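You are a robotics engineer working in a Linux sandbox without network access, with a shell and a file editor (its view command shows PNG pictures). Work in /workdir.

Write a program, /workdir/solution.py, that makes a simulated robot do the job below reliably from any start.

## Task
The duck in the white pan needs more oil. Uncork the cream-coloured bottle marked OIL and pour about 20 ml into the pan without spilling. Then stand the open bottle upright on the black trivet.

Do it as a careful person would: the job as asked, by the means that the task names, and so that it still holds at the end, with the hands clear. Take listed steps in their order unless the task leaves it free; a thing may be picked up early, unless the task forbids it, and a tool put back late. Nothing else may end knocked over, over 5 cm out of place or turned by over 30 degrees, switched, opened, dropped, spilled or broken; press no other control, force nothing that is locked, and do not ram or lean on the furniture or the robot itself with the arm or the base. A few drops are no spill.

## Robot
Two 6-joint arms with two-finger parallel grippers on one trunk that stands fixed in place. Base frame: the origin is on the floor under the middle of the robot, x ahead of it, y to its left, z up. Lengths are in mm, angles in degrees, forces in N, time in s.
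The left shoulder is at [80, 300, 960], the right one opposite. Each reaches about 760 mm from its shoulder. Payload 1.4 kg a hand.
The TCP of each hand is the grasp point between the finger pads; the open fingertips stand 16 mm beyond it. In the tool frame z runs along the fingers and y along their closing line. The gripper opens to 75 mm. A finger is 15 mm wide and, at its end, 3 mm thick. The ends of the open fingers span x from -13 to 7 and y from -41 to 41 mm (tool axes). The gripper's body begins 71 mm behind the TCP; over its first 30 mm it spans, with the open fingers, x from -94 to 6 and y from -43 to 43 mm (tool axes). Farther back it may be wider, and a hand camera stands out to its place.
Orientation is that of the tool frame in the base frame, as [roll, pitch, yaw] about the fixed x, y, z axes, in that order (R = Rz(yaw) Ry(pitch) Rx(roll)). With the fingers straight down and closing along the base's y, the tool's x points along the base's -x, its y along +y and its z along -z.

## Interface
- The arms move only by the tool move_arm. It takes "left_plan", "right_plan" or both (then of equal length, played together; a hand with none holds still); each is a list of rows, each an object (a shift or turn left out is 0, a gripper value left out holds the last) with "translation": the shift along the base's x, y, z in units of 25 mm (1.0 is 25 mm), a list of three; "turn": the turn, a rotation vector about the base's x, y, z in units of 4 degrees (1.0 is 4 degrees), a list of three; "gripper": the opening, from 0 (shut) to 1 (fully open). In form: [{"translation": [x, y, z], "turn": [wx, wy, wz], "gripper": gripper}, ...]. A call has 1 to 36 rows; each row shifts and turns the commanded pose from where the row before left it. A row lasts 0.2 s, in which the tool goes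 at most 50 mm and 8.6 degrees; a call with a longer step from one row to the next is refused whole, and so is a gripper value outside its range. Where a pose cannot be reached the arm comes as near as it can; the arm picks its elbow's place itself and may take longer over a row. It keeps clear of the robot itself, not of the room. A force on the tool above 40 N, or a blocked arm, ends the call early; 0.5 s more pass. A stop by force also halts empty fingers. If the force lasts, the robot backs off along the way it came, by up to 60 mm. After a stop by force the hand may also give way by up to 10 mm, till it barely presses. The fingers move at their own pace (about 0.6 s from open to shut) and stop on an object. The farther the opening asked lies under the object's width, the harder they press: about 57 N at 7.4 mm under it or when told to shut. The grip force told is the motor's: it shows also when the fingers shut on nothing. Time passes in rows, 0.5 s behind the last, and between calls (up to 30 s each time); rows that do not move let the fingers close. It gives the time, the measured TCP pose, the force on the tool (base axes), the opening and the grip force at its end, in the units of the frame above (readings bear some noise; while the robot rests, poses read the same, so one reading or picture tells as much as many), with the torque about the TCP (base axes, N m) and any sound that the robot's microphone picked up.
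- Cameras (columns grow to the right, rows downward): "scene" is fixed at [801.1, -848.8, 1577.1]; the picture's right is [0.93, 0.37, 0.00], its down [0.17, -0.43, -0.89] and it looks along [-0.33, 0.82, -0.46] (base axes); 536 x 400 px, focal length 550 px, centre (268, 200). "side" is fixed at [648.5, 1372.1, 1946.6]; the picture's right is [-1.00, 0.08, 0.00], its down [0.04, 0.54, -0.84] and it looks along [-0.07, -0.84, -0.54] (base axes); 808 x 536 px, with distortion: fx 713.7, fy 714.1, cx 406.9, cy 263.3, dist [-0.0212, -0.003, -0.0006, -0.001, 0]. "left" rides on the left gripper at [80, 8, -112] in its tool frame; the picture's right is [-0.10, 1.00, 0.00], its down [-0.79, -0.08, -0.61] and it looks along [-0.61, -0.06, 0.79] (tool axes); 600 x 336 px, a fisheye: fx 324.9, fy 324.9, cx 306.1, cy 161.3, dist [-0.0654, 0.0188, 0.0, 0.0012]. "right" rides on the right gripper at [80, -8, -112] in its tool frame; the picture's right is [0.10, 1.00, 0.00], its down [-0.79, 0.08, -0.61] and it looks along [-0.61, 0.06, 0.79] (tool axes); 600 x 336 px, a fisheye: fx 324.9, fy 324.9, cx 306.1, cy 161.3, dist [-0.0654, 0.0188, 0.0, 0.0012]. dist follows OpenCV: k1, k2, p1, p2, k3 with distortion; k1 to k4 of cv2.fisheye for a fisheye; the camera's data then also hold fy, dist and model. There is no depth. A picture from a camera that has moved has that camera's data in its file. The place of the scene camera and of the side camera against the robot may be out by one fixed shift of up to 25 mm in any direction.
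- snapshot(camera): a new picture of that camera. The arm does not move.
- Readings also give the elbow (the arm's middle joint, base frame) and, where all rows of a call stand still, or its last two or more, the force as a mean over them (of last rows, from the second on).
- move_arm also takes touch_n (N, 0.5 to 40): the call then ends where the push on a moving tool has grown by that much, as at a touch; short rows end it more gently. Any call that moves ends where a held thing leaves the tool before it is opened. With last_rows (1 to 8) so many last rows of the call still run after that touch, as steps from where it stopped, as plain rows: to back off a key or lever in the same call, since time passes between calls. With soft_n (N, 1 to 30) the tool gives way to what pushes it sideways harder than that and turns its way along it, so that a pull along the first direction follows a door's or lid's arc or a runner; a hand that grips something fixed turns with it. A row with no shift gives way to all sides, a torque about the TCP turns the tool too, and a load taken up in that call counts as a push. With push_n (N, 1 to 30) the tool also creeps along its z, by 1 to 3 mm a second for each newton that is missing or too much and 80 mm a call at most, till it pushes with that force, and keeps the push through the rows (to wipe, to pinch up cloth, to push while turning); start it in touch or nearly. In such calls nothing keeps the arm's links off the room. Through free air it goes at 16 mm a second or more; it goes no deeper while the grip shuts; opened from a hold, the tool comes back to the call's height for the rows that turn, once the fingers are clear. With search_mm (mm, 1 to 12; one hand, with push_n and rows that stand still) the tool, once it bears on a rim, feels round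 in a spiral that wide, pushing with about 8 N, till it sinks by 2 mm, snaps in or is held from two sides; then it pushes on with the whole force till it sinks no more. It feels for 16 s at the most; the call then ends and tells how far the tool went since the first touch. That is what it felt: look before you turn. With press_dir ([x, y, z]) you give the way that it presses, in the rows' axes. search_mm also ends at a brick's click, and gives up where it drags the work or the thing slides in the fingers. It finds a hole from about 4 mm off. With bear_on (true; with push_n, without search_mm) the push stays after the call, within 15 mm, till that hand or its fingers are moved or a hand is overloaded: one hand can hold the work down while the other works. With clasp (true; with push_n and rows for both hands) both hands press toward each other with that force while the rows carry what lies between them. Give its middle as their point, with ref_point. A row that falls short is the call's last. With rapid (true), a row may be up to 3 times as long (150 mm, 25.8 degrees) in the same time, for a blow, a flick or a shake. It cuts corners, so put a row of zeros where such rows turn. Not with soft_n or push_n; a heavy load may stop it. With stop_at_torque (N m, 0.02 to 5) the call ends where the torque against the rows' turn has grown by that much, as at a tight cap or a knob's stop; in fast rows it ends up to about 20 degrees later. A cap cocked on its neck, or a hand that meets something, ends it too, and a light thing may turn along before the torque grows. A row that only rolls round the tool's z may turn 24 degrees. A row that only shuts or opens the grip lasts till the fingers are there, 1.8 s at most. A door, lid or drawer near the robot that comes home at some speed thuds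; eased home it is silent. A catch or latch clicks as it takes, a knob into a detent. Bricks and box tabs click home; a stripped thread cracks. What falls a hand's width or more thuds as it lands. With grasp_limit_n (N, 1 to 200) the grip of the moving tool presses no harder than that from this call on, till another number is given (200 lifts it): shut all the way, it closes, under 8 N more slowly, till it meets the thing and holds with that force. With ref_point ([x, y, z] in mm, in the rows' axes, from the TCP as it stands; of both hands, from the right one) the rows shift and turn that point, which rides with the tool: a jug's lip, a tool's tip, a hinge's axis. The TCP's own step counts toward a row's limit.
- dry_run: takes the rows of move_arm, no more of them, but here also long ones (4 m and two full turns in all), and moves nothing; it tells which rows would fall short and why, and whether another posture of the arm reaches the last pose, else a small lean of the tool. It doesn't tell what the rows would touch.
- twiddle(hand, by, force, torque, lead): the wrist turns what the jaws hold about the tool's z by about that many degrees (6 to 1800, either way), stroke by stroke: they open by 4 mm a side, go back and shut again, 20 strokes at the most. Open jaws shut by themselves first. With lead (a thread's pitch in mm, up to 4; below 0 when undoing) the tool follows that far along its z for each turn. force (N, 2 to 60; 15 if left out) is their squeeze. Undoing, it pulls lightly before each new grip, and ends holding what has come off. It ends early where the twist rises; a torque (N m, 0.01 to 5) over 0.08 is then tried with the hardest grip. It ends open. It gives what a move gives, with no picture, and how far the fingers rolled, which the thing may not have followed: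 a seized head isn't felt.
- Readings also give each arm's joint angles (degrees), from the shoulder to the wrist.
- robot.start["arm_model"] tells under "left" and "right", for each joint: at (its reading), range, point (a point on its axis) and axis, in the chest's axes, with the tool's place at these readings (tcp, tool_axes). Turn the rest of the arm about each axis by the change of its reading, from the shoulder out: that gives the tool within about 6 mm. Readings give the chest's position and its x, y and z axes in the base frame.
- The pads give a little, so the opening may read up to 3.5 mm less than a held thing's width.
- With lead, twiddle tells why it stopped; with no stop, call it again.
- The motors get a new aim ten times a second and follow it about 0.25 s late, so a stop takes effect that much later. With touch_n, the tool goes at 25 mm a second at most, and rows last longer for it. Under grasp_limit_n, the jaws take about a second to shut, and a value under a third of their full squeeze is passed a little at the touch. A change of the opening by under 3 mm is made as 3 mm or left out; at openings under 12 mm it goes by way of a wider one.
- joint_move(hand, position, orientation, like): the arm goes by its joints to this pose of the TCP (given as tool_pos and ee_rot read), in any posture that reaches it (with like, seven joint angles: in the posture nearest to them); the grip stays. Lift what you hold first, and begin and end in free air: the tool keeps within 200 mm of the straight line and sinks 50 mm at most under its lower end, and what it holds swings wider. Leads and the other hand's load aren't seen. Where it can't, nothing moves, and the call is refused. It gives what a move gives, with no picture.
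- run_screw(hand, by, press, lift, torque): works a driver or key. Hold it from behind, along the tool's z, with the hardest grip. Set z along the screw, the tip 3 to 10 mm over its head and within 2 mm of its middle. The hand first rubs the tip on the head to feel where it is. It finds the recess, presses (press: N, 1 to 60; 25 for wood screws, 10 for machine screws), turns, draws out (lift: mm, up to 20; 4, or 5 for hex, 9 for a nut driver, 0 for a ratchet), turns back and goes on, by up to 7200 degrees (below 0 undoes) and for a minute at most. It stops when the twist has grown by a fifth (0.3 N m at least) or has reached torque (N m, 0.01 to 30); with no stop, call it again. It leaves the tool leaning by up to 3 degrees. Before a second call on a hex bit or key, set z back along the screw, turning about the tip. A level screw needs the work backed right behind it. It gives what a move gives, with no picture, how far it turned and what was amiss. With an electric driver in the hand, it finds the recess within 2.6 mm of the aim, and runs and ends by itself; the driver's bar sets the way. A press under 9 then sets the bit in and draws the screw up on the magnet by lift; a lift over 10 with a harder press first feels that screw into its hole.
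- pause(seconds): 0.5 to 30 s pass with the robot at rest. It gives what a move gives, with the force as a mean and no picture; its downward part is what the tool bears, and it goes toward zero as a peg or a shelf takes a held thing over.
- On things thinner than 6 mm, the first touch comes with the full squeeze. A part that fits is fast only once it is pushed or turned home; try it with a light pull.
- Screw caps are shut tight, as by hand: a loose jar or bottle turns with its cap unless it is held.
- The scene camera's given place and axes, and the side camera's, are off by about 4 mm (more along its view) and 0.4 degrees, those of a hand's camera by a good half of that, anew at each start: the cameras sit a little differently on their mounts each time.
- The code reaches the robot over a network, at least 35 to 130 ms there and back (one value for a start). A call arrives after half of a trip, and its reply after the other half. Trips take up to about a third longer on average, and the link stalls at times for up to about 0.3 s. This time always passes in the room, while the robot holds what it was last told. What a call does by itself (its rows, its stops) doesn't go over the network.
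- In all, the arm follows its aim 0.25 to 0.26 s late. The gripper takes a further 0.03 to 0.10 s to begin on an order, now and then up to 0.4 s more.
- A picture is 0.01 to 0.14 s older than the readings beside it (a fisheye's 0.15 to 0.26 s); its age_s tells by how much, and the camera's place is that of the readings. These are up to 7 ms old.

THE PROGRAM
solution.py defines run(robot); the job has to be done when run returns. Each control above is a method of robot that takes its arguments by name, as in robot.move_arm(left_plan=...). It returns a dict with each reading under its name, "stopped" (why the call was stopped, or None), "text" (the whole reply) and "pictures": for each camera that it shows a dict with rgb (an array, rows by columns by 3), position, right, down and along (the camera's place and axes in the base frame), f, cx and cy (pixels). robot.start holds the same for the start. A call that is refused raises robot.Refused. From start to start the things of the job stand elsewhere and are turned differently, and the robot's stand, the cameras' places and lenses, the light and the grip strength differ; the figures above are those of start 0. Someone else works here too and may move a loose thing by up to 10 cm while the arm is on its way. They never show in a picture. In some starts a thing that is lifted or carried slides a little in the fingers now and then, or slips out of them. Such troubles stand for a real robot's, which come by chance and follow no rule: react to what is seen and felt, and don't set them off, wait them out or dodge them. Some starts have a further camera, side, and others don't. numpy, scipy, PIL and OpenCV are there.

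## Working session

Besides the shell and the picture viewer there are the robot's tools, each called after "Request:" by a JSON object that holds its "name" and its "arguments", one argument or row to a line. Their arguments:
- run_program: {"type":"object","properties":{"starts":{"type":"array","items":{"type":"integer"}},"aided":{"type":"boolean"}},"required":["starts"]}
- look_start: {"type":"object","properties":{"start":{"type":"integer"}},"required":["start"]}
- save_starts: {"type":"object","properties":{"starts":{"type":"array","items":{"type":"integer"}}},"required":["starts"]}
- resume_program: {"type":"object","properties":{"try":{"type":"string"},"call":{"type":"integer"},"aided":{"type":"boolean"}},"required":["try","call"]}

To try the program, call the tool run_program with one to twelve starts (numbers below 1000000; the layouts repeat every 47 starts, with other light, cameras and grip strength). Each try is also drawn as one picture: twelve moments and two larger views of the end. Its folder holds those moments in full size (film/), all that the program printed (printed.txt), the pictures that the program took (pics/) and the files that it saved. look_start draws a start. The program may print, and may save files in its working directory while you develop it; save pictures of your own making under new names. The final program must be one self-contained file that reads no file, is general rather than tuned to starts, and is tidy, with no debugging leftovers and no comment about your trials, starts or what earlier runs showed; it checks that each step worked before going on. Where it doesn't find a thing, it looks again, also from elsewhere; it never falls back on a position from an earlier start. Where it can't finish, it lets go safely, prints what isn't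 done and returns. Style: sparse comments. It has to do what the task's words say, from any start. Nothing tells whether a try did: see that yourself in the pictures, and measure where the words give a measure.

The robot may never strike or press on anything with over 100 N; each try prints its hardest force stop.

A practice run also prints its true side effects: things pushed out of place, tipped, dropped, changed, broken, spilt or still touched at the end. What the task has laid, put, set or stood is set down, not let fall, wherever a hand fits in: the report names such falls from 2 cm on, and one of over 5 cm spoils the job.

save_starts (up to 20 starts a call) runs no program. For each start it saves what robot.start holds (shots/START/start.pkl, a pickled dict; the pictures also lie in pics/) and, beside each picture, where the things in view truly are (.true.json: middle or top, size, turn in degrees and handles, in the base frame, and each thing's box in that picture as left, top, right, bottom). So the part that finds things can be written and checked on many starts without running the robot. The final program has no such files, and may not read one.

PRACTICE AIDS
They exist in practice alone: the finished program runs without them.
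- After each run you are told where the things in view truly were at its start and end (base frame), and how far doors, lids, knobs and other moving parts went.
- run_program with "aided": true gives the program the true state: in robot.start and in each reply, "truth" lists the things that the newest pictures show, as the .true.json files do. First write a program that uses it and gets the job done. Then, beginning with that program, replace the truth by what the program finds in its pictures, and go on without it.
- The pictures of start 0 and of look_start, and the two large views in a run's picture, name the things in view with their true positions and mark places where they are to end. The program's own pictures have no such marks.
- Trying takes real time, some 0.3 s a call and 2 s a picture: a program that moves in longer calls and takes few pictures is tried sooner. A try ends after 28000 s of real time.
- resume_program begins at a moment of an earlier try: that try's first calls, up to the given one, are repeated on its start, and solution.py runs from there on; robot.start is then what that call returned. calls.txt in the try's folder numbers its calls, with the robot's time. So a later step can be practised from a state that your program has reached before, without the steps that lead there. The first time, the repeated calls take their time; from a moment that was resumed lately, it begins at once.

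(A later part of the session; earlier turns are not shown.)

Request:
{"name": "run_program", "arguments": {
  "starts": [1016,1017,1018,1019,1020,1021,1022,1023,1024,1025]
}}

```text
start 1016: the program ran to its end; ended at 274 s after 321 calls; force stops 0; side effects: spilled 74 ml or g; oil is still touched; something was spilt; picture: runs/101_start1016/film.png
truly, at the start (base frame, mm): oil bottle middle [566.0, -47.0, 976.0], turned -76.0 degrees; shallow casserole pan middle [770.0, -10.0, 934.0], turned -90.0 degrees; trivet top [419.0, 148.0, 918.0], turned -72.0 degrees; trivet middle [419.0, 148.0, 909.0], turned -72.0 degrees; cork stopper middle [566.0, -47.0, 1055.0], turned -76.0 degrees; slotted turner middle [758.0, 317.0, 916.0], turned -2.0 degrees; top drawer unit drawer middle [640.0, 450.0, 777.0], slid to 0.0 (shut 0.0, open 635.0)
truly, at the end (base frame, mm): oil bottle middle [494.0, -224.0, 1105.0], turned -79.0 degrees; shallow casserole pan middle [770.0, -10.0, 934.0], turned -90.0 degrees; trivet top [419.0, 148.0, 918.0], turned -72.0 degrees; right zone key middle [624.0, -150.0, 905.0], slid to -0.0 (shut 0.0, open 2.0); trivet middle [419.0, 148.0, 909.0], turned -72.0 degrees; middle zone key middle [624.0, -95.0, 905.0], slid to -0.0 (shut 0.0, open 2.0); cork stopper middle [428.0, 354.0, 913.0], turned 99.0 degrees; duck piece middle [680.0, -90.0, 921.0], turned -90.0 degrees; duck piece middle [704.0, -108.0, 924.0], turned -90.0 degrees; left zone key middle [624.0, -40.0, 905.0], slid to -0.0 (shut 0.0, open 2.0); duck piece middle [665.0, -36.0, 921.0], turned -90.0 degrees; duck piece middle [690.0, -54.0, 923.0], turned -90.0 degrees; duck piece middle [704.0, -70.0, 920.0], turned -90.0 degrees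; spoon rest middle [743.0, -225.0, 915.0], turned -89.0 degrees; duck piece middle [728.0, -94.0, 922.0], turned -90.0 degrees; duck piece middle [685.0, -7.0, 919.0], turned -90.0 degrees
truly, parts that move: top drawer unit drawer slides from 0 (shut) to 635 (open) mm: 0 at the start, 0 to 0 on the way, 0 at the end; middle zone key slides from 0 (shut) to 2 (open) mm: -0 at the start, -0 to -0 on the way, -0 at the end; right zone key slides from 0 (shut) to 2 (open) mm: -0 at the start, -0 to -0 on the way, -0 at the end; left zone key slides from 0 (shut) to 2 (open) mm: -0 at the start, -0 to -0 on the way, -0 at the end; minus key slides from 0 (shut) to 2 (open) mm: -0 at the start, -0 to -0 on the way, -0 at the end; plus key slides from 0 (shut) to 2 (open) mm: -0 at the start, -0 to -0 on the way, -0 at the end; hob power key slides from 0 (shut) to 2 (open) mm: -0 at the start, -0 to -0 on the way, -0 at the end; top pan drawer unit pan drawer slides from 0 (shut) to 635 (open) mm: 0 at the start, 0 to 0 on the way, 0 at the end
gap 48.5 grip 93 dumped at 109 tilts [85.78 86.24 86.94 91.23]

start 1017: the program ran to its end; ended at 219 s after 316 calls; force stops 0; side effects: spilled 56 ml or g; oil is still touched; something was spilt; picture: runs/101_start1017/film.png
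truly, at the start (base frame, mm): oil bottle middle [386.0, -197.0, 976.0], turned 5.0 degrees; shallow casserole pan middle [770.0, -160.0, 934.0], turned -90.0 degrees; trivet top [421.0, 18.0, 918.0], turned -134.0 degrees; cork stopper middle [386.0, -197.0, 1055.0], turned 5.0 degrees; trivet middle [421.0, 18.0, 909.0], turned -134.0 degrees; top drawer unit drawer middle [640.0, 300.0, 777.0], slid to 0.0 (shut 0.0, open 635.0); steel mixing bowl middle [715.0, 350.0, 950.0], turned -90.0 degrees; right zone key middle [624.0, -300.0, 905.0], slid to -0.0 (shut 0.0, open 2.0)
truly, at the end (base frame, mm): oil bottle middle [486.0, -225.0, 1095.0], turned -2.0 degrees; shallow casserole pan middle [770.0, -160.0, 934.0], turned -90.0 degrees; trivet top [421.0, 18.0, 918.0], turned -134.0 degrees; middle zone key middle [624.0, -245.0, 905.0], slid to -0.0 (shut 0.0, open 2.0); left zone key middle [624.0, -190.0, 905.0], slid to -0.0 (shut 0.0, open 2.0); cork stopper middle [440.0, 220.0, 913.0], turned 166.0 degrees; right zone key middle [624.0, -300.0, 905.0], slid to -0.0 (shut 0.0, open 2.0); duck piece middle [665.0, -186.0, 921.0], turned -90.0 degrees; plus key middle [624.0, -125.0, 905.0], slid to -0.0 (shut 0.0, open 2.0); duck piece middle [680.0, -240.0, 921.0], turned -90.0 degrees; trivet middle [421.0, 18.0, 909.0], turned -134.0 degrees; duck piece middle [690.0, -204.0, 923.0], turned -90.0 degrees; duck piece middle [685.0, -157.0, 919.0], turned -90.0 degrees; minus key middle [624.0, -85.0, 905.0], slid to -0.0 (shut 0.0, open 2.0); duck piece middle [704.0, -258.0, 924.0], turned -90.0 degrees; duck piece middle [704.0, -220.0, 920.0], turned -90.0 degrees
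truly, parts that move: top drawer unit drawer slides from 0 (shut) to 635 (open) mm: 0 at the start, 0 to 0 on the way, 0 at the end; right zone key slides from 0 (shut) to 2 (open) mm: -0 at the start, -0 to -0 on the way, -0 at the end; middle zone key slides from 0 (shut) to 2 (open) mm: -0 at the start, -0 to -0 on the way, -0 at the end; left zone key slides from 0 (shut) to 2 (open) mm: -0 at the start, -0 to -0 on the way, -0 at the end; plus key slides from 0 (shut) to 2 (open) mm: -0 at the start, -0 to -0 on the way, -0 at the end; minus key slides from 0 (shut) to 2 (open) mm: -0 at the start, -0 to -0 on the way, -0 at the end; hob power key slides from 0 (shut) to 2 (open) mm: -0 at the start, -0 to -0 on the way, -0 at the end
gap 42.7 grip 92 dumped at 117 tilts [88.55 89.24 89.93 94.27]

start 1018: the program ran to its end; ended at 240 s after 318 calls; force stops 0; side effects: spilled 81 ml or g; oil is still touched; something was spilt; picture: runs/101_start1018/film.png
truly, at the start (base frame, mm): oil bottle middle [501.0, -173.0, 976.0], turned 82.0 degrees; shallow casserole pan middle [820.0, -210.0, 934.0], turned -90.0 degrees; trivet top [472.0, -9.0, 918.0], turned 147.0 degrees; cork stopper middle [501.0, -173.0, 1055.0], turned 82.0 degrees; trivet middle [472.0, -9.0, 909.0], turned 147.0 degrees; middle zone key middle [674.0, -295.0, 905.0], slid to -0.0 (shut 0.0, open 2.0); right zone key middle [674.0, -350.0, 905.0], slid to -0.0 (shut 0.0, open 2.0); left zone key middle [674.0, -240.0, 905.0], slid to -0.0 (shut 0.0, open 2.0); plus key middle [674.0, -175.0, 905.0], slid to -0.0 (shut 0.0, open 2.0); minus key middle [674.0, -135.0, 905.0], slid to -0.0 (shut 0.0, open 2.0); top drawer unit drawer middle [690.0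, 250.0, 777.0], slid to 0.0 (shut 0.0, open 635.0); duck piece middle [715.0, -236.0, 921.0], turned -90.0 degrees; hob power key middle [674.0, -90.0, 905.0], slid to -0.0 (shut 0.0, open 2.0); duck piece middle [730.0, -290.0, 921.0], turned -90.0 degrees; top pan drawer unit pan drawer middle [689.0, -450.0, 776.0], slid to 0.0 (shut 0.0, open 635.0); duck piece middle [735.0, -207.0, 919.0], turned -90.0 degrees
truly, at the end (base frame, mm): oil bottle middle [499.0, -228.0, 1070.0], turned 84.0 degrees; shallow casserole pan middle [820.0, -210.0, 934.0], turned -90.0 degrees; trivet top [472.0, -9.0, 918.0], turned 147.0 degrees; left zone key middle [674.0, -240.0, 905.0], slid to -0.0 (shut 0.0, open 2.0); cork stopper middle [475.0, 196.0, 913.0], turned -102.0 degrees; plus key middle [674.0, -175.0, 905.0], slid to -0.0 (shut 0.0, open 2.0); middle zone key middle [674.0, -295.0, 905.0], slid to -0.0 (shut 0.0, open 2.0); minus key middle [674.0, -135.0, 905.0], slid to -0.0 (shut 0.0, open 2.0); duck piece middle [715.0, -236.0, 921.0], turned -90.0 degrees; trivet middle [472.0, -9.0, 909.0], turned 147.0 degrees; right zone key middle [674.0, -350.0, 905.0], slid to -0.0 (shut 0.0, open 2.0); duck piece middle [718.0, -146.0, 924.0], turned -91.0 degrees; hob power key middle [674.0, -90.0, 905.0], slid to -0.0 (shut 0.0, open 2.0); duck piece middle [735.0, -207.0, 919.0], turned -90.0 degrees; duck piece middle [730.0, -290.0, 921.0], turned -90.0 degrees; duck piece middle [739.0, -254.0, 923.0], turned -91.0 degrees
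truly, parts that move: middle zone key slides from 0 (shut) to 2 (open) mm: -0 at the start, -0 to -0 on the way, -0 at the end; right zone key slides from 0 (shut) to 2 (open) mm: -0 at the start, -0 to -0 on the way, -0 at the end; left zone key slides from 0 (shut) to 2 (open) mm: -0 at the start, -0 to -0 on the way, -0 at the end; plus key slides from 0 (shut) to 2 (open) mm: -0 at the start, -0 to -0 on the way, -0 at the end; minus key slides from 0 (shut) to 2 (open) mm: -0 at the start, -0 to -0 on the way, -0 at the end; top drawer unit drawer slides from 0 (shut) to 635 (open) mm: 0 at the start, 0 to 0 on the way, 0 at the end; hob power key slides from 0 (shut) to 2 (open) mm: -0 at the start, -0 to -0 on the way, -0 at the end; top pan drawer unit pan drawer slides from 0 (shut) to 635 (open) mm: 0 at the start, 0 to 0 on the way, 0 at the end
gap 48.3 grip 96 dumped at 119 tilts [87.24 87.82 88.22 92.  ]

start 1019: the program ran to its end; ended at 229 s after 340 calls; force stops 0; side effects: spilled 57 ml or g; oil is still touched; something was spilt; picture: runs/101_start1019/film.png
truly, at the start (base frame, mm): oil bottle middle [437.0, -170.0, 976.0], turned -99.0 degrees; shallow casserole pan middle [770.0, -160.0, 934.0], turned -90.0 degrees; trivet top [459.0, 35.0, 918.0], turned 96.0 degrees; trivet middle [459.0, 35.0, 909.0], turned 96.0 degrees; cork stopper middle [437.0, -170.0, 1055.0], turned -99.0 degrees; top drawer unit drawer middle [640.0, 300.0, 777.0], slid to 0.0 (shut 0.0, open 635.0); steel mixing bowl middle [715.0, 350.0, 950.0], turned -90.0 degrees; right zone key middle [624.0, -300.0, 905.0], slid to -0.0 (shut 0.0, open 2.0); middle zone key middle [624.0, -245.0, 905.0], slid to -0.0 (shut 0.0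, open 2.0)
truly, at the end (base frame, mm): oil bottle middle [505.0, -228.0, 1080.0], turned -89.0 degrees; shallow casserole pan middle [770.0, -160.0, 934.0], turned -90.0 degrees; trivet top [459.0, 35.0, 918.0], turned 96.0 degrees; middle zone key middle [624.0, -245.0, 905.0], slid to -0.0 (shut 0.0, open 2.0); left zone key middle [624.0, -190.0, 905.0], slid to -0.0 (shut 0.0, open 2.0); right zone key middle [624.0, -300.0, 905.0], slid to -0.0 (shut 0.0, open 2.0); duck piece middle [665.0, -186.0, 921.0], turned -90.0 degrees; plus key middle [624.0, -125.0, 905.0], slid to -0.0 (shut 0.0, open 2.0); duck piece middle [690.0, -204.0, 923.0], turned -90.0 degrees; duck piece middle [704.0, -258.0, 924.0], turned -90.0 degrees; minus key middle [624.0, -85.0, 905.0], slid to -0.0 (shut 0.0, open 2.0); duck piece middle [704.0, -220.0, 920.0], turned -90.0 degrees; duck piece middle [668.0, -96.0, 924.0], turned -90.0 degrees; cork stopper middle [476.0, 242.0, 913.0], turned 83.0 degrees; duck piece middle [720.0, -268.0, 921.0], turned -90.0 degrees; duck piece middle [728.0, -244.0, 922.0], turned -90.0 degrees
truly, parts that move: top drawer unit drawer slides from 0 (shut) to 635 (open) mm: 0 at the start, 0 to 0 on the way, 0 at the end; right zone key slides from 0 (shut) to 2 (open) mm: -0 at the start, -0 to -0 on the way, -0 at the end; middle zone key slides from 0 (shut) to 2 (open) mm: -0 at the start, -0 to -0 on the way, -0 at the end; left zone key slides from 0 (shut) to 2 (open) mm: -0 at the start, -0 to -0 on the way, -0 at the end; plus key slides from 0 (shut) to 2 (open) mm: -0 at the start, -0 to -0 on the way, -0 at the end; minus key slides from 0 (shut) to 2 (open) mm: -0 at the start, -0 to -0 on the way, -0 at the end; hob power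 key slides from 0 (shut) to 2 (open) mm: -0 at the start, -0 to -0 on the way, -0 at the end
gap 48.6 grip 86 dumped at 112 tilts [93.34 94.21 94.85 98.18]

start 1020: the program ran to its end; ended at 201 s after 270 calls; force stops 0; side effects: spilled 64 ml or g; oil is still touched; something was spilt; picture: runs/101_start1020/film.png
truly, at the start (base frame, mm): oil bottle middle [429.0, -200.0, 976.0], turned 85.0 degrees; shallow casserole pan middle [820.0, -210.0, 934.0], turned -90.0 degrees; trivet top [490.0, -19.0, 918.0], turned 127.0 degrees; cork stopper middle [429.0, -200.0, 1055.0], turned 85.0 degrees; trivet middle [490.0, -19.0, 909.0], turned 127.0 degrees; middle zone key middle [674.0, -295.0, 905.0], slid to -0.0 (shut 0.0, open 2.0); right zone key middle [674.0, -350.0, 905.0], slid to -0.0 (shut 0.0, open 2.0); left zone key middle [674.0, -240.0, 905.0], slid to -0.0 (shut 0.0, open 2.0); plus key middle [674.0, -175.0, 905.0], slid to -0.0 (shut 0.0, open 2.0); top drawer unit drawer middle [690.0, 250.0, 777.0], slid to 0.0 (shut 0.0, open 635.0); minus key middle [674.0, -135.0, 905.0], slid to -0.0 (shut 0.0, open 2.0); duck piece middle [715.0, -236.0, 921.0], turned -90.0 degrees; top pan drawer unit pan drawer middle [689.0, -450.0, 776.0], slid to 0.0 (shut 0.0, open 635.0); duck piece middle [730.0, -290.0, 921.0], turned -90.0 degrees; hob power key middle [674.0, -90.0, 905.0], slid to -0.0 (shut 0.0, open 2.0); duck piece middle [735.0, -207.0, 919.0], turned -90.0 degrees
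truly, at the end (base frame, mm): oil bottle middle [496.0, -229.0, 1099.0], turned 83.0 degrees; shallow casserole pan middle [820.0, -210.0, 934.0], turned -90.0 degrees; trivet top [490.0, -19.0, 918.0], turned 127.0 degrees; cork stopper middle [497.0, 181.0, 913.0], turned -104.0 degrees; left zone key middle [674.0, -240.0, 905.0], slid to -0.0 (shut 0.0, open 2.0); plus key middle [674.0, -175.0, 905.0], slid to -0.0 (shut 0.0, open 2.0); middle zone key middle [674.0, -295.0, 905.0], slid to -0.0 (shut 0.0, open 2.0); trivet middle [490.0, -19.0, 909.0], turned 127.0 degrees; minus key middle [674.0, -135.0, 905.0], slid to -0.0 (shut 0.0, open 2.0); right zone key middle [674.0, -350.0, 905.0], slid to -0.0 (shut 0.0, open 2.0); duck piece middle [733.0, -254.0, 923.0], turned -144.0 degrees; duck piece middle [719.0, -147.0, 924.0], turned -90.0 degrees; hob power key middle [674.0, -90.0, 905.0], slid to -0.0 (shut 0.0, open 2.0); duck piece middle [742.0, -202.0, 918.0], turned -164.0 degrees; duck piece middle [740.0, -283.0, 921.0], turned -127.0 degrees; duck piece middle [752.0, -234.0, 923.0], turned -150.0 degrees
truly, parts that move: middle zone key slides from 0 (shut) to 2 (open) mm: -0 at the start, -0 to -0 on the way, -0 at the end; right zone key slides from 0 (shut) to 2 (open) mm: -0 at the start, -0 to -0 on the way, -0 at the end; left zone key slides from 0 (shut) to 2 (open) mm: -0 at the start, -0 to -0 on the way, -0 at the end; plus key slides from 0 (shut) to 2 (open) mm: -0 at the start, -0 to -0 on the way, -0 at the end; top drawer unit drawer slides from 0 (shut) to 635 (open) mm: 0 at the start, 0 to 0 on the way, 0 at the end; minus key slides from 0 (shut) to 2 (open) mm: -0 at the start, -0 to -0 on the way, -0 at the end;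 top pan drawer unit pan drawer slides from 0 (shut) to 635 (open) mm: 0 at the start, 0 to 0 on the way, 0 at the end; hob power key slides from 0 (shut) to 2 (open) mm: -0 at the start, -0 to -0 on the way, -0 at the end
gap 48.5 grip 85 dumped at 117 tilts [86.43 86.99 87.19 91.45]

start 1021: the program ran to its end; ended at 219 s after 312 calls; force stops 0; side effects: spilled 60 ml or g; oil is still touched; something was spilt; picture: runs/101_start1021/film.png
truly, at the start (base frame, mm): oil bottle middle [393.0, -119.0, 976.0], turned 109.0 degrees; shallow casserole pan middle [770.0, -60.0, 934.0], turned -90.0 degrees; trivet top [419.0, 214.0, 918.0], turned -81.0 degrees; trivet middle [419.0, 214.0, 909.0], turned -81.0 degrees; cork stopper middle [393.0, -119.0, 1055.0], turned 109.0 degrees; hob power key middle [624.0, 60.0, 905.0], slid to -0.0 (shut 0.0, open 2.0); top drawer unit drawer middle [640.0, 400.0, 777.0], slid to 0.0 (shut 0.0, open 635.0); slotted turner middle [758.0, 267.0, 916.0], turned -2.0 degrees; steel mixing bowl middle [715.0, 450.0, 950.0], turned -90.0 degrees
truly, at the end (base frame, mm): oil bottle middle [494.0, -226.0, 1105.0], turned 99.0 degrees; shallow casserole pan middle [770.0, -60.0, 934.0], turned -90.0 degrees; trivet top [419.0, 214.0, 918.0], turned -81.0 degrees; right zone key middle [624.0, -200.0, 905.0], slid to -0.0 (shut 0.0, open 2.0); middle zone key middle [624.0, -145.0, 905.0], slid to -0.0 (shut 0.0, open 2.0); left zone key middle [624.0, -90.0, 905.0], slid to -0.0 (shut 0.0, open 2.0); trivet middle [419.0, 214.0, 909.0], turned -81.0 degrees; duck piece middle [665.0, -86.0, 921.0], turned -90.0 degrees; duck piece middle [690.0, -104.0, 923.0], turned -90.0 degrees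; duck piece middle [704.0, -120.0, 920.0], turned -90.0 degrees; cork stopper middle [423.0, 418.0, 913.0], turned -71.0 degrees; duck piece middle [728.0, -144.0, 922.0], turned -90.0 degrees; plus key middle [624.0, -25.0, 905.0], slid to -0.0 (shut 0.0, open 2.0); duck piece middle [685.0, -57.0, 919.0], turned -90.0 degrees; duck piece middle [709.0, -73.0, 918.0], turned -90.0 degrees; spoon rest middle [743.0, -275.0, 915.0], turned -89.0 degrees
truly, parts that move: hob power key slides from 0 (shut) to 2 (open) mm: -0 at the start, -0 to -0 on the way, -0 at the end; top drawer unit drawer slides from 0 (shut) to 635 (open) mm: 0 at the start, 0 to 0 on the way, 0 at the end; right zone key slides from 0 (shut) to 2 (open) mm: -0 at the start, -0 to -0 on the way, -0 at the end; middle zone key slides from 0 (shut) to 2 (open) mm: -0 at the start, -0 to -0 on the way, -0 at the end; left zone key slides from 0 (shut) to 2 (open) mm: -0 at the start, -0 to -0 on the way, -0 at the end; plus key slides from 0 (shut) to 2 (open) mm: -0 at the start, -0 to -0 on the way, -0 at the end; minus key slides from 0 (shut) to 2 (open) mm: -0 at the start, -0 to -0 on the way, -0 at the end
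gap 48.5 grip 86 dumped at 114 tilts [88.89 89.78 90.19 94.75]

start 1022: the program ran to its end; ended at 175 s after 243 calls; force stops 0; side effects: spilled 69 ml or g; oil is still touched; something was spilt; picture: runs/101_start1022/film.png
truly, at the start (base frame, mm): oil bottle middle [408.0, -40.0, 976.0], turned -123.0 degrees; shallow casserole pan middle [770.0, -60.0, 934.0], turned -90.0 degrees; trivet top [445.0, 139.0, 918.0], turned 101.0 degrees; trivet middle [445.0, 139.0, 909.0], turned 101.0 degrees; cork stopper middle [408.0, -40.0, 1055.0], turned -123.0 degrees; hob power key middle [624.0, 60.0, 905.0], slid to -0.0 (shut 0.0, open 2.0); top drawer unit drawer middle [640.0, 400.0, 777.0], slid to 0.0 (shut 0.0, open 635.0); slotted turner middle [758.0, 267.0, 916.0], turned -2.0 degrees; minus key middle [624.0, 15.0, 905.0], slid to -0.0 (shut 0.0, open 2.0); steel mixing bowl middle [715.0, 450.0, 950.0], turned -90.0 degrees
truly, at the end (base frame, mm): oil bottle middle [504.0, -226.0, 1094.0], turned -174.0 degrees; shallow casserole pan middle [770.0, -60.0, 934.0], turned -90.0 degrees; trivet top [445.0, 139.0, 918.0], turned 101.0 degrees; right zone key middle [624.0, -200.0, 905.0], slid to -0.0 (shut 0.0, open 2.0); middle zone key middle [624.0, -145.0, 905.0], slid to -0.0 (shut 0.0, open 2.0); left zone key middle [624.0, -90.0, 905.0], slid to -0.0 (shut 0.0, open 2.0); duck piece middle [682.0, -137.0, 921.0], turned -92.0 degrees; duck piece middle [703.0, -158.0, 924.0], turned -90.0 degrees; duck piece middle [682.0, -113.0, 924.0], turned 27.0 degrees; trivet middle [445.0, 139.0, 909.0], turned 101.0 degrees; duck piece middle [677.0, -87.0, 920.0], turned -148.0 degrees; duck piece middle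 [719.0, -167.0, 921.0], turned -87.0 degrees; cork stopper middle [465.0, 350.0, 913.0], turned 6.0 degrees; duck piece middle [711.0, -118.0, 923.0], turned -87.0 degrees; duck piece middle [729.0, -147.0, 922.0], turned -95.0 degrees; duck piece middle [700.0, -81.0, 921.0], turned -90.0 degrees
truly, parts that move: hob power key slides from 0 (shut) to 2 (open) mm: -0 at the start, -0 to -0 on the way, -0 at the end; top drawer unit drawer slides from 0 (shut) to 635 (open) mm: 0 at the start, 0 to 0 on the way, 0 at the end; minus key slides from 0 (shut) to 2 (open) mm: -0 at the start, -0 to -0 on the way, -0 at the end; middle zone key slides from 0 (shut) to 2 (open) mm: -0 at the start, -0 to -0 on the way, -0 at the end; left zone key slides from 0 (shut) to 2 (open) mm: -0 at the start, -0 to -0 on the way, -0 at the end; right zone key slides from 0 (shut) to 2 (open) mm: -0 at the start, -0 to -0 on the way, -0 at the end; plus key slides from 0 (shut) to 2 (open) mm: -0 at the start, -0 to -0 on the way, -0 at the end; top pan drawer unit pan drawer slides from 0 (shut) to 635 (open) mm: 0 at the start, 0 to 0 on the way, 0 at the end
gap 42.6 grip 83 dumped at 104 tilts [83.76 84.26 84.48 89.01]

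start 1023: the program ran to its end; ended at 199 s after 308 calls; force stops 0; side effects: spilled 61 ml or g; oil is still touched; something was spilt; picture: runs/101_start1023/film.png
truly, at the start (base frame, mm): oil bottle middle [426.0, -131.0, 976.0], turned 23.0 degrees; shallow casserole pan middle [770.0, -60.0, 934.0], turned -90.0 degrees; trivet top [450.0, 193.0, 918.0], turned 164.0 degrees; trivet middle [450.0, 193.0, 909.0], turned 164.0 degrees; cork stopper middle [426.0, -131.0, 1055.0], turned 23.0 degrees; hob power key middle [624.0, 60.0, 905.0], slid to -0.0 (shut 0.0, open 2.0); top drawer unit drawer middle [640.0, 400.0, 777.0], slid to 0.0 (shut 0.0, open 635.0); slotted turner middle [758.0, 267.0, 916.0], turned -2.0 degrees; steel mixing bowl middle [715.0, 450.0, 950.0], turned -90.0 degrees; minus key middle [624.0, 15.0, 905.0], slid to -0.0 (shut 0.0, open 2.0)
truly, at the end (base frame, mm): oil bottle middle [498.0, -226.0, 1091.0], turned 10.0 degrees; shallow casserole pan middle [770.0, -60.0, 934.0], turned -90.0 degrees; trivet top [450.0, 193.0, 918.0], turned 164.0 degrees; right zone key middle [624.0, -200.0, 905.0], slid to -0.0 (shut 0.0, open 2.0); middle zone key middle [624.0, -145.0, 905.0], slid to -0.0 (shut 0.0, open 2.0); left zone key middle [624.0, -90.0, 905.0], slid to -0.0 (shut 0.0, open 2.0); duck piece middle [680.0, -140.0, 921.0], turned -90.0 degrees; duck piece middle [704.0, -158.0, 924.0], turned -90.0 degrees; trivet middle [450.0, 193.0, 909.0], turned 164.0 degrees; duck piece middle [665.0, -86.0, 921.0], turned -90.0 degrees; duck piece middle [690.0, -104.0, 923.0], turned -90.0 degrees; duck piece middle [720.0, -168.0, 921.0], turned -90.0 degrees; duck piece middle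 [704.0, -120.0, 920.0], turned -90.0 degrees; cork stopper middle [461.0, 397.0, 913.0], turned -165.0 degrees; duck piece middle [728.0, -144.0, 922.0], turned -90.0 degrees; plus key middle [624.0, -25.0, 905.0], slid to -0.0 (shut 0.0, open 2.0)
truly, parts that move: hob power key slides from 0 (shut) to 2 (open) mm: -0 at the start, -0 to -0 on the way, -0 at the end; top drawer unit drawer slides from 0 (shut) to 635 (open) mm: 0 at the start, 0 to 0 on the way, 0 at the end; minus key slides from 0 (shut) to 2 (open) mm: -0 at the start, -0 to -0 on the way, -0 at the end; right zone key slides from 0 (shut) to 2 (open) mm: -0 at the start, -0 to -0 on the way, -0 at the end; middle zone key slides from 0 (shut) to 2 (open) mm: -0 at the start, -0 to -0 on the way, -0 at the end; left zone key slides from 0 (shut) to 2 (open) mm: -0 at the start, -0 to -0 on the way, -0 at the end; plus key slides from 0 (shut) to 2 (open) mm: -0 at the start, -0 to -0 on the way, -0 at the end; top pan drawer unit pan drawer slides from 0 (shut) to 635 (open) mm: 0 at the start, 0 to 0 on the way, 0 at the end
gap 42.6 grip 84 dumped at 112 tilts [89.56 89.95 90.44 94.96]

start 1024: the program ran to its end; ended at 220 s after 319 calls; force stops 0; side effects: spilled 82 ml or g; oil is still touched; something was spilt; picture: runs/101_start1024/film.png
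truly, at the start (base frame, mm): oil bottle middle [486.0, -66.0, 976.0], turned 179.0 degrees; shallow casserole pan middle [770.0, -60.0, 934.0], turned -90.0 degrees; trivet top [422.0, 216.0, 918.0], turned -169.0 degrees; trivet middle [422.0, 216.0, 909.0], turned -169.0 degrees; cork stopper middle [486.0, -66.0, 1055.0], turned 179.0 degrees; hob power key middle [624.0, 60.0, 905.0], slid to -0.0 (shut 0.0, open 2.0); top drawer unit drawer middle [640.0, 400.0, 777.0], slid to 0.0 (shut 0.0, open 635.0); slotted turner middle [758.0, 267.0, 916.0], turned -2.0 degrees; steel mixing bowl middle [715.0, 450.0, 950.0], turned -90.0 degrees; minus key middle [624.0, 15.0, 905.0], slid to -0.0 (shut 0.0, open 2.0)
truly, at the end (base frame, mm): oil bottle middle [498.0, -224.0, 1094.0], turned -172.0 degrees; shallow casserole pan middle [770.0, -60.0, 934.0], turned -90.0 degrees; trivet top [422.0, 216.0, 918.0], turned -169.0 degrees; right zone key middle [624.0, -200.0, 905.0], slid to -0.0 (shut 0.0, open 2.0); duck piece middle [477.0, -86.0, 906.0], turned -141.0 degrees; middle zone key middle [624.0, -145.0, 905.0], slid to -0.0 (shut 0.0, open 2.0); left zone key middle [624.0, -90.0, 905.0], slid to -0.0 (shut 0.0, open 2.0); trivet middle [422.0, 216.0, 909.0], turned -169.0 degrees; duck piece middle [691.0, -117.0, 921.0], turned -116.0 degrees; duck piece middle [678.0, -83.0, 921.0], turned -107.0 degrees; duck piece middle [718.0, -165.0, 922.0], turned 16.0 degrees; duck piece middle [717.0, -135.0, 918.0], turned 27.0 degrees; duck piece middle [706.0, -91.0, 924.0], turned 179.0 degrees; plus key middle [624.0, -25.0, 905.0], slid to -0.0 (shut 0.0, open 2.0); duck piece middle [679.0, -55.0, 924.0], turned 73.0 degrees; cork stopper middle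 [432.0, 420.0, 913.0], turned 21.0 degrees
truly, parts that move: hob power key slides from 0 (shut) to 2 (open) mm: -0 at the start, -0 to -0 on the way, -0 at the end; top drawer unit drawer slides from 0 (shut) to 635 (open) mm: 0 at the start, 0 to 0 on the way, 0 at the end; minus key slides from 0 (shut) to 2 (open) mm: -0 at the start, -0 to -0 on the way, -0 at the end; middle zone key slides from 0 (shut) to 2 (open) mm: -0 at the start, -0 to -0 on the way, -0 at the end; left zone key slides from 0 (shut) to 2 (open) mm: -0 at the start, -0 to -0 on the way, -0 at the end; right zone key slides from 0 (shut) to 2 (open) mm: -0 at the start, -0 to -0 on the way, -0 at the end; plus key slides from 0 (shut) to 2 (open) mm: -0 at the start, -0 to -0 on the way, -0 at the end; top pan drawer unit pan drawer slides from 0 (shut) to 635 (open) mm: 0 at the start, 0 to 0 on the way, 0 at the end
gap 42.7 grip 84 dumped at 115 tilts [88.85 89.52 89.91 94.37]

start 1025: the program ran to its end; ended at 228 s after 334 calls; force stops 0; side effects: spilled 63 ml or g; oil is still touched; something was spilt; picture: runs/101_start1025/film.png
truly, at the start (base frame, mm): oil bottle middle [573.0, -110.0, 976.0], turned 11.0 degrees; shallow casserole pan middle [770.0, -60.0, 934.0], turned -90.0 degrees; trivet top [478.0, 61.0, 918.0], turned -164.0 degrees; trivet middle [478.0, 61.0, 909.0], turned -164.0 degrees; hob power key middle [624.0, 60.0, 905.0], slid to -0.0 (shut 0.0, open 2.0); top drawer unit drawer middle [640.0, 400.0, 777.0], slid to 0.0 (shut 0.0, open 635.0); slotted turner middle [758.0, 267.0, 916.0], turned -2.0 degrees; steel mixing bowl middle [715.0, 450.0, 950.0], turned -90.0 degrees; minus key middle [624.0, 15.0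, 905.0], slid to -0.0 (shut 0.0, open 2.0)
truly, at the end (base frame, mm): oil bottle middle [493.0, -226.0, 1097.0], turned 8.0 degrees; shallow casserole pan middle [770.0, -60.0, 934.0], turned -90.0 degrees; trivet top [478.0, 61.0, 918.0], turned -164.0 degrees; right zone key middle [624.0, -200.0, 905.0], slid to -0.0 (shut 0.0, open 2.0); middle zone key middle [624.0, -145.0, 905.0], slid to -0.0 (shut 0.0, open 2.0); cork stopper middle [516.0, 279.0, 913.0], turned 178.0 degrees; trivet middle [478.0, 61.0, 909.0], turned -164.0 degrees; left zone key middle [624.0, -90.0, 905.0], slid to -0.0 (shut 0.0, open 2.0); duck piece middle [680.0, -140.0, 921.0], turned -90.0 degrees; duck piece middle [704.0, -158.0, 924.0], turned -90.0 degrees; duck piece middle [665.0, -86.0, 921.0], turned -90.0 degrees; duck piece middle [690.0, -104.0, 923.0], turned -90.0 degrees; duck piece middle [720.0, -168.0, 921.0], turned -90.0 degrees; duck piece middle [704.0, -120.0, 920.0], turned -90.0 degrees; duck piece middle [728.0, -144.0, 922.0], turned -90.0 degrees; plus key middle [624.0, -25.0, 905.0], slid to -0.0 (shut 0.0, open 2.0)
truly, parts that move: hob power key slides from 0 (shut) to 2 (open) mm: -0 at the start, -0 to -0 on the way, -0 at the end; top drawer unit drawer slides from 0 (shut) to 635 (open) mm: 0 at the start, 0 to 0 on the way, 0 at the end; minus key slides from 0 (shut) to 2 (open) mm: -0 at the start, -0 to -0 on the way, -0 at the end; right zone key slides from 0 (shut) to 2 (open) mm: -0 at the start, -0 to -0 on the way, -0 at the end; middle zone key slides from 0 (shut) to 2 (open) mm: -0 at the start, -0 to -0 on the way, -0 at the end; left zone key slides from 0 (shut) to 2 (open) mm: -0 at the start, -0 to -0 on the way, -0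 at the end; plus key slides from 0 (shut) to 2 (open) mm: -0 at the start, -0 to -0 on the way, -0 at the end
gap 42.5 grip 92 dumped at 109 tilts [88.5  88.93 89.47 93.52]
```

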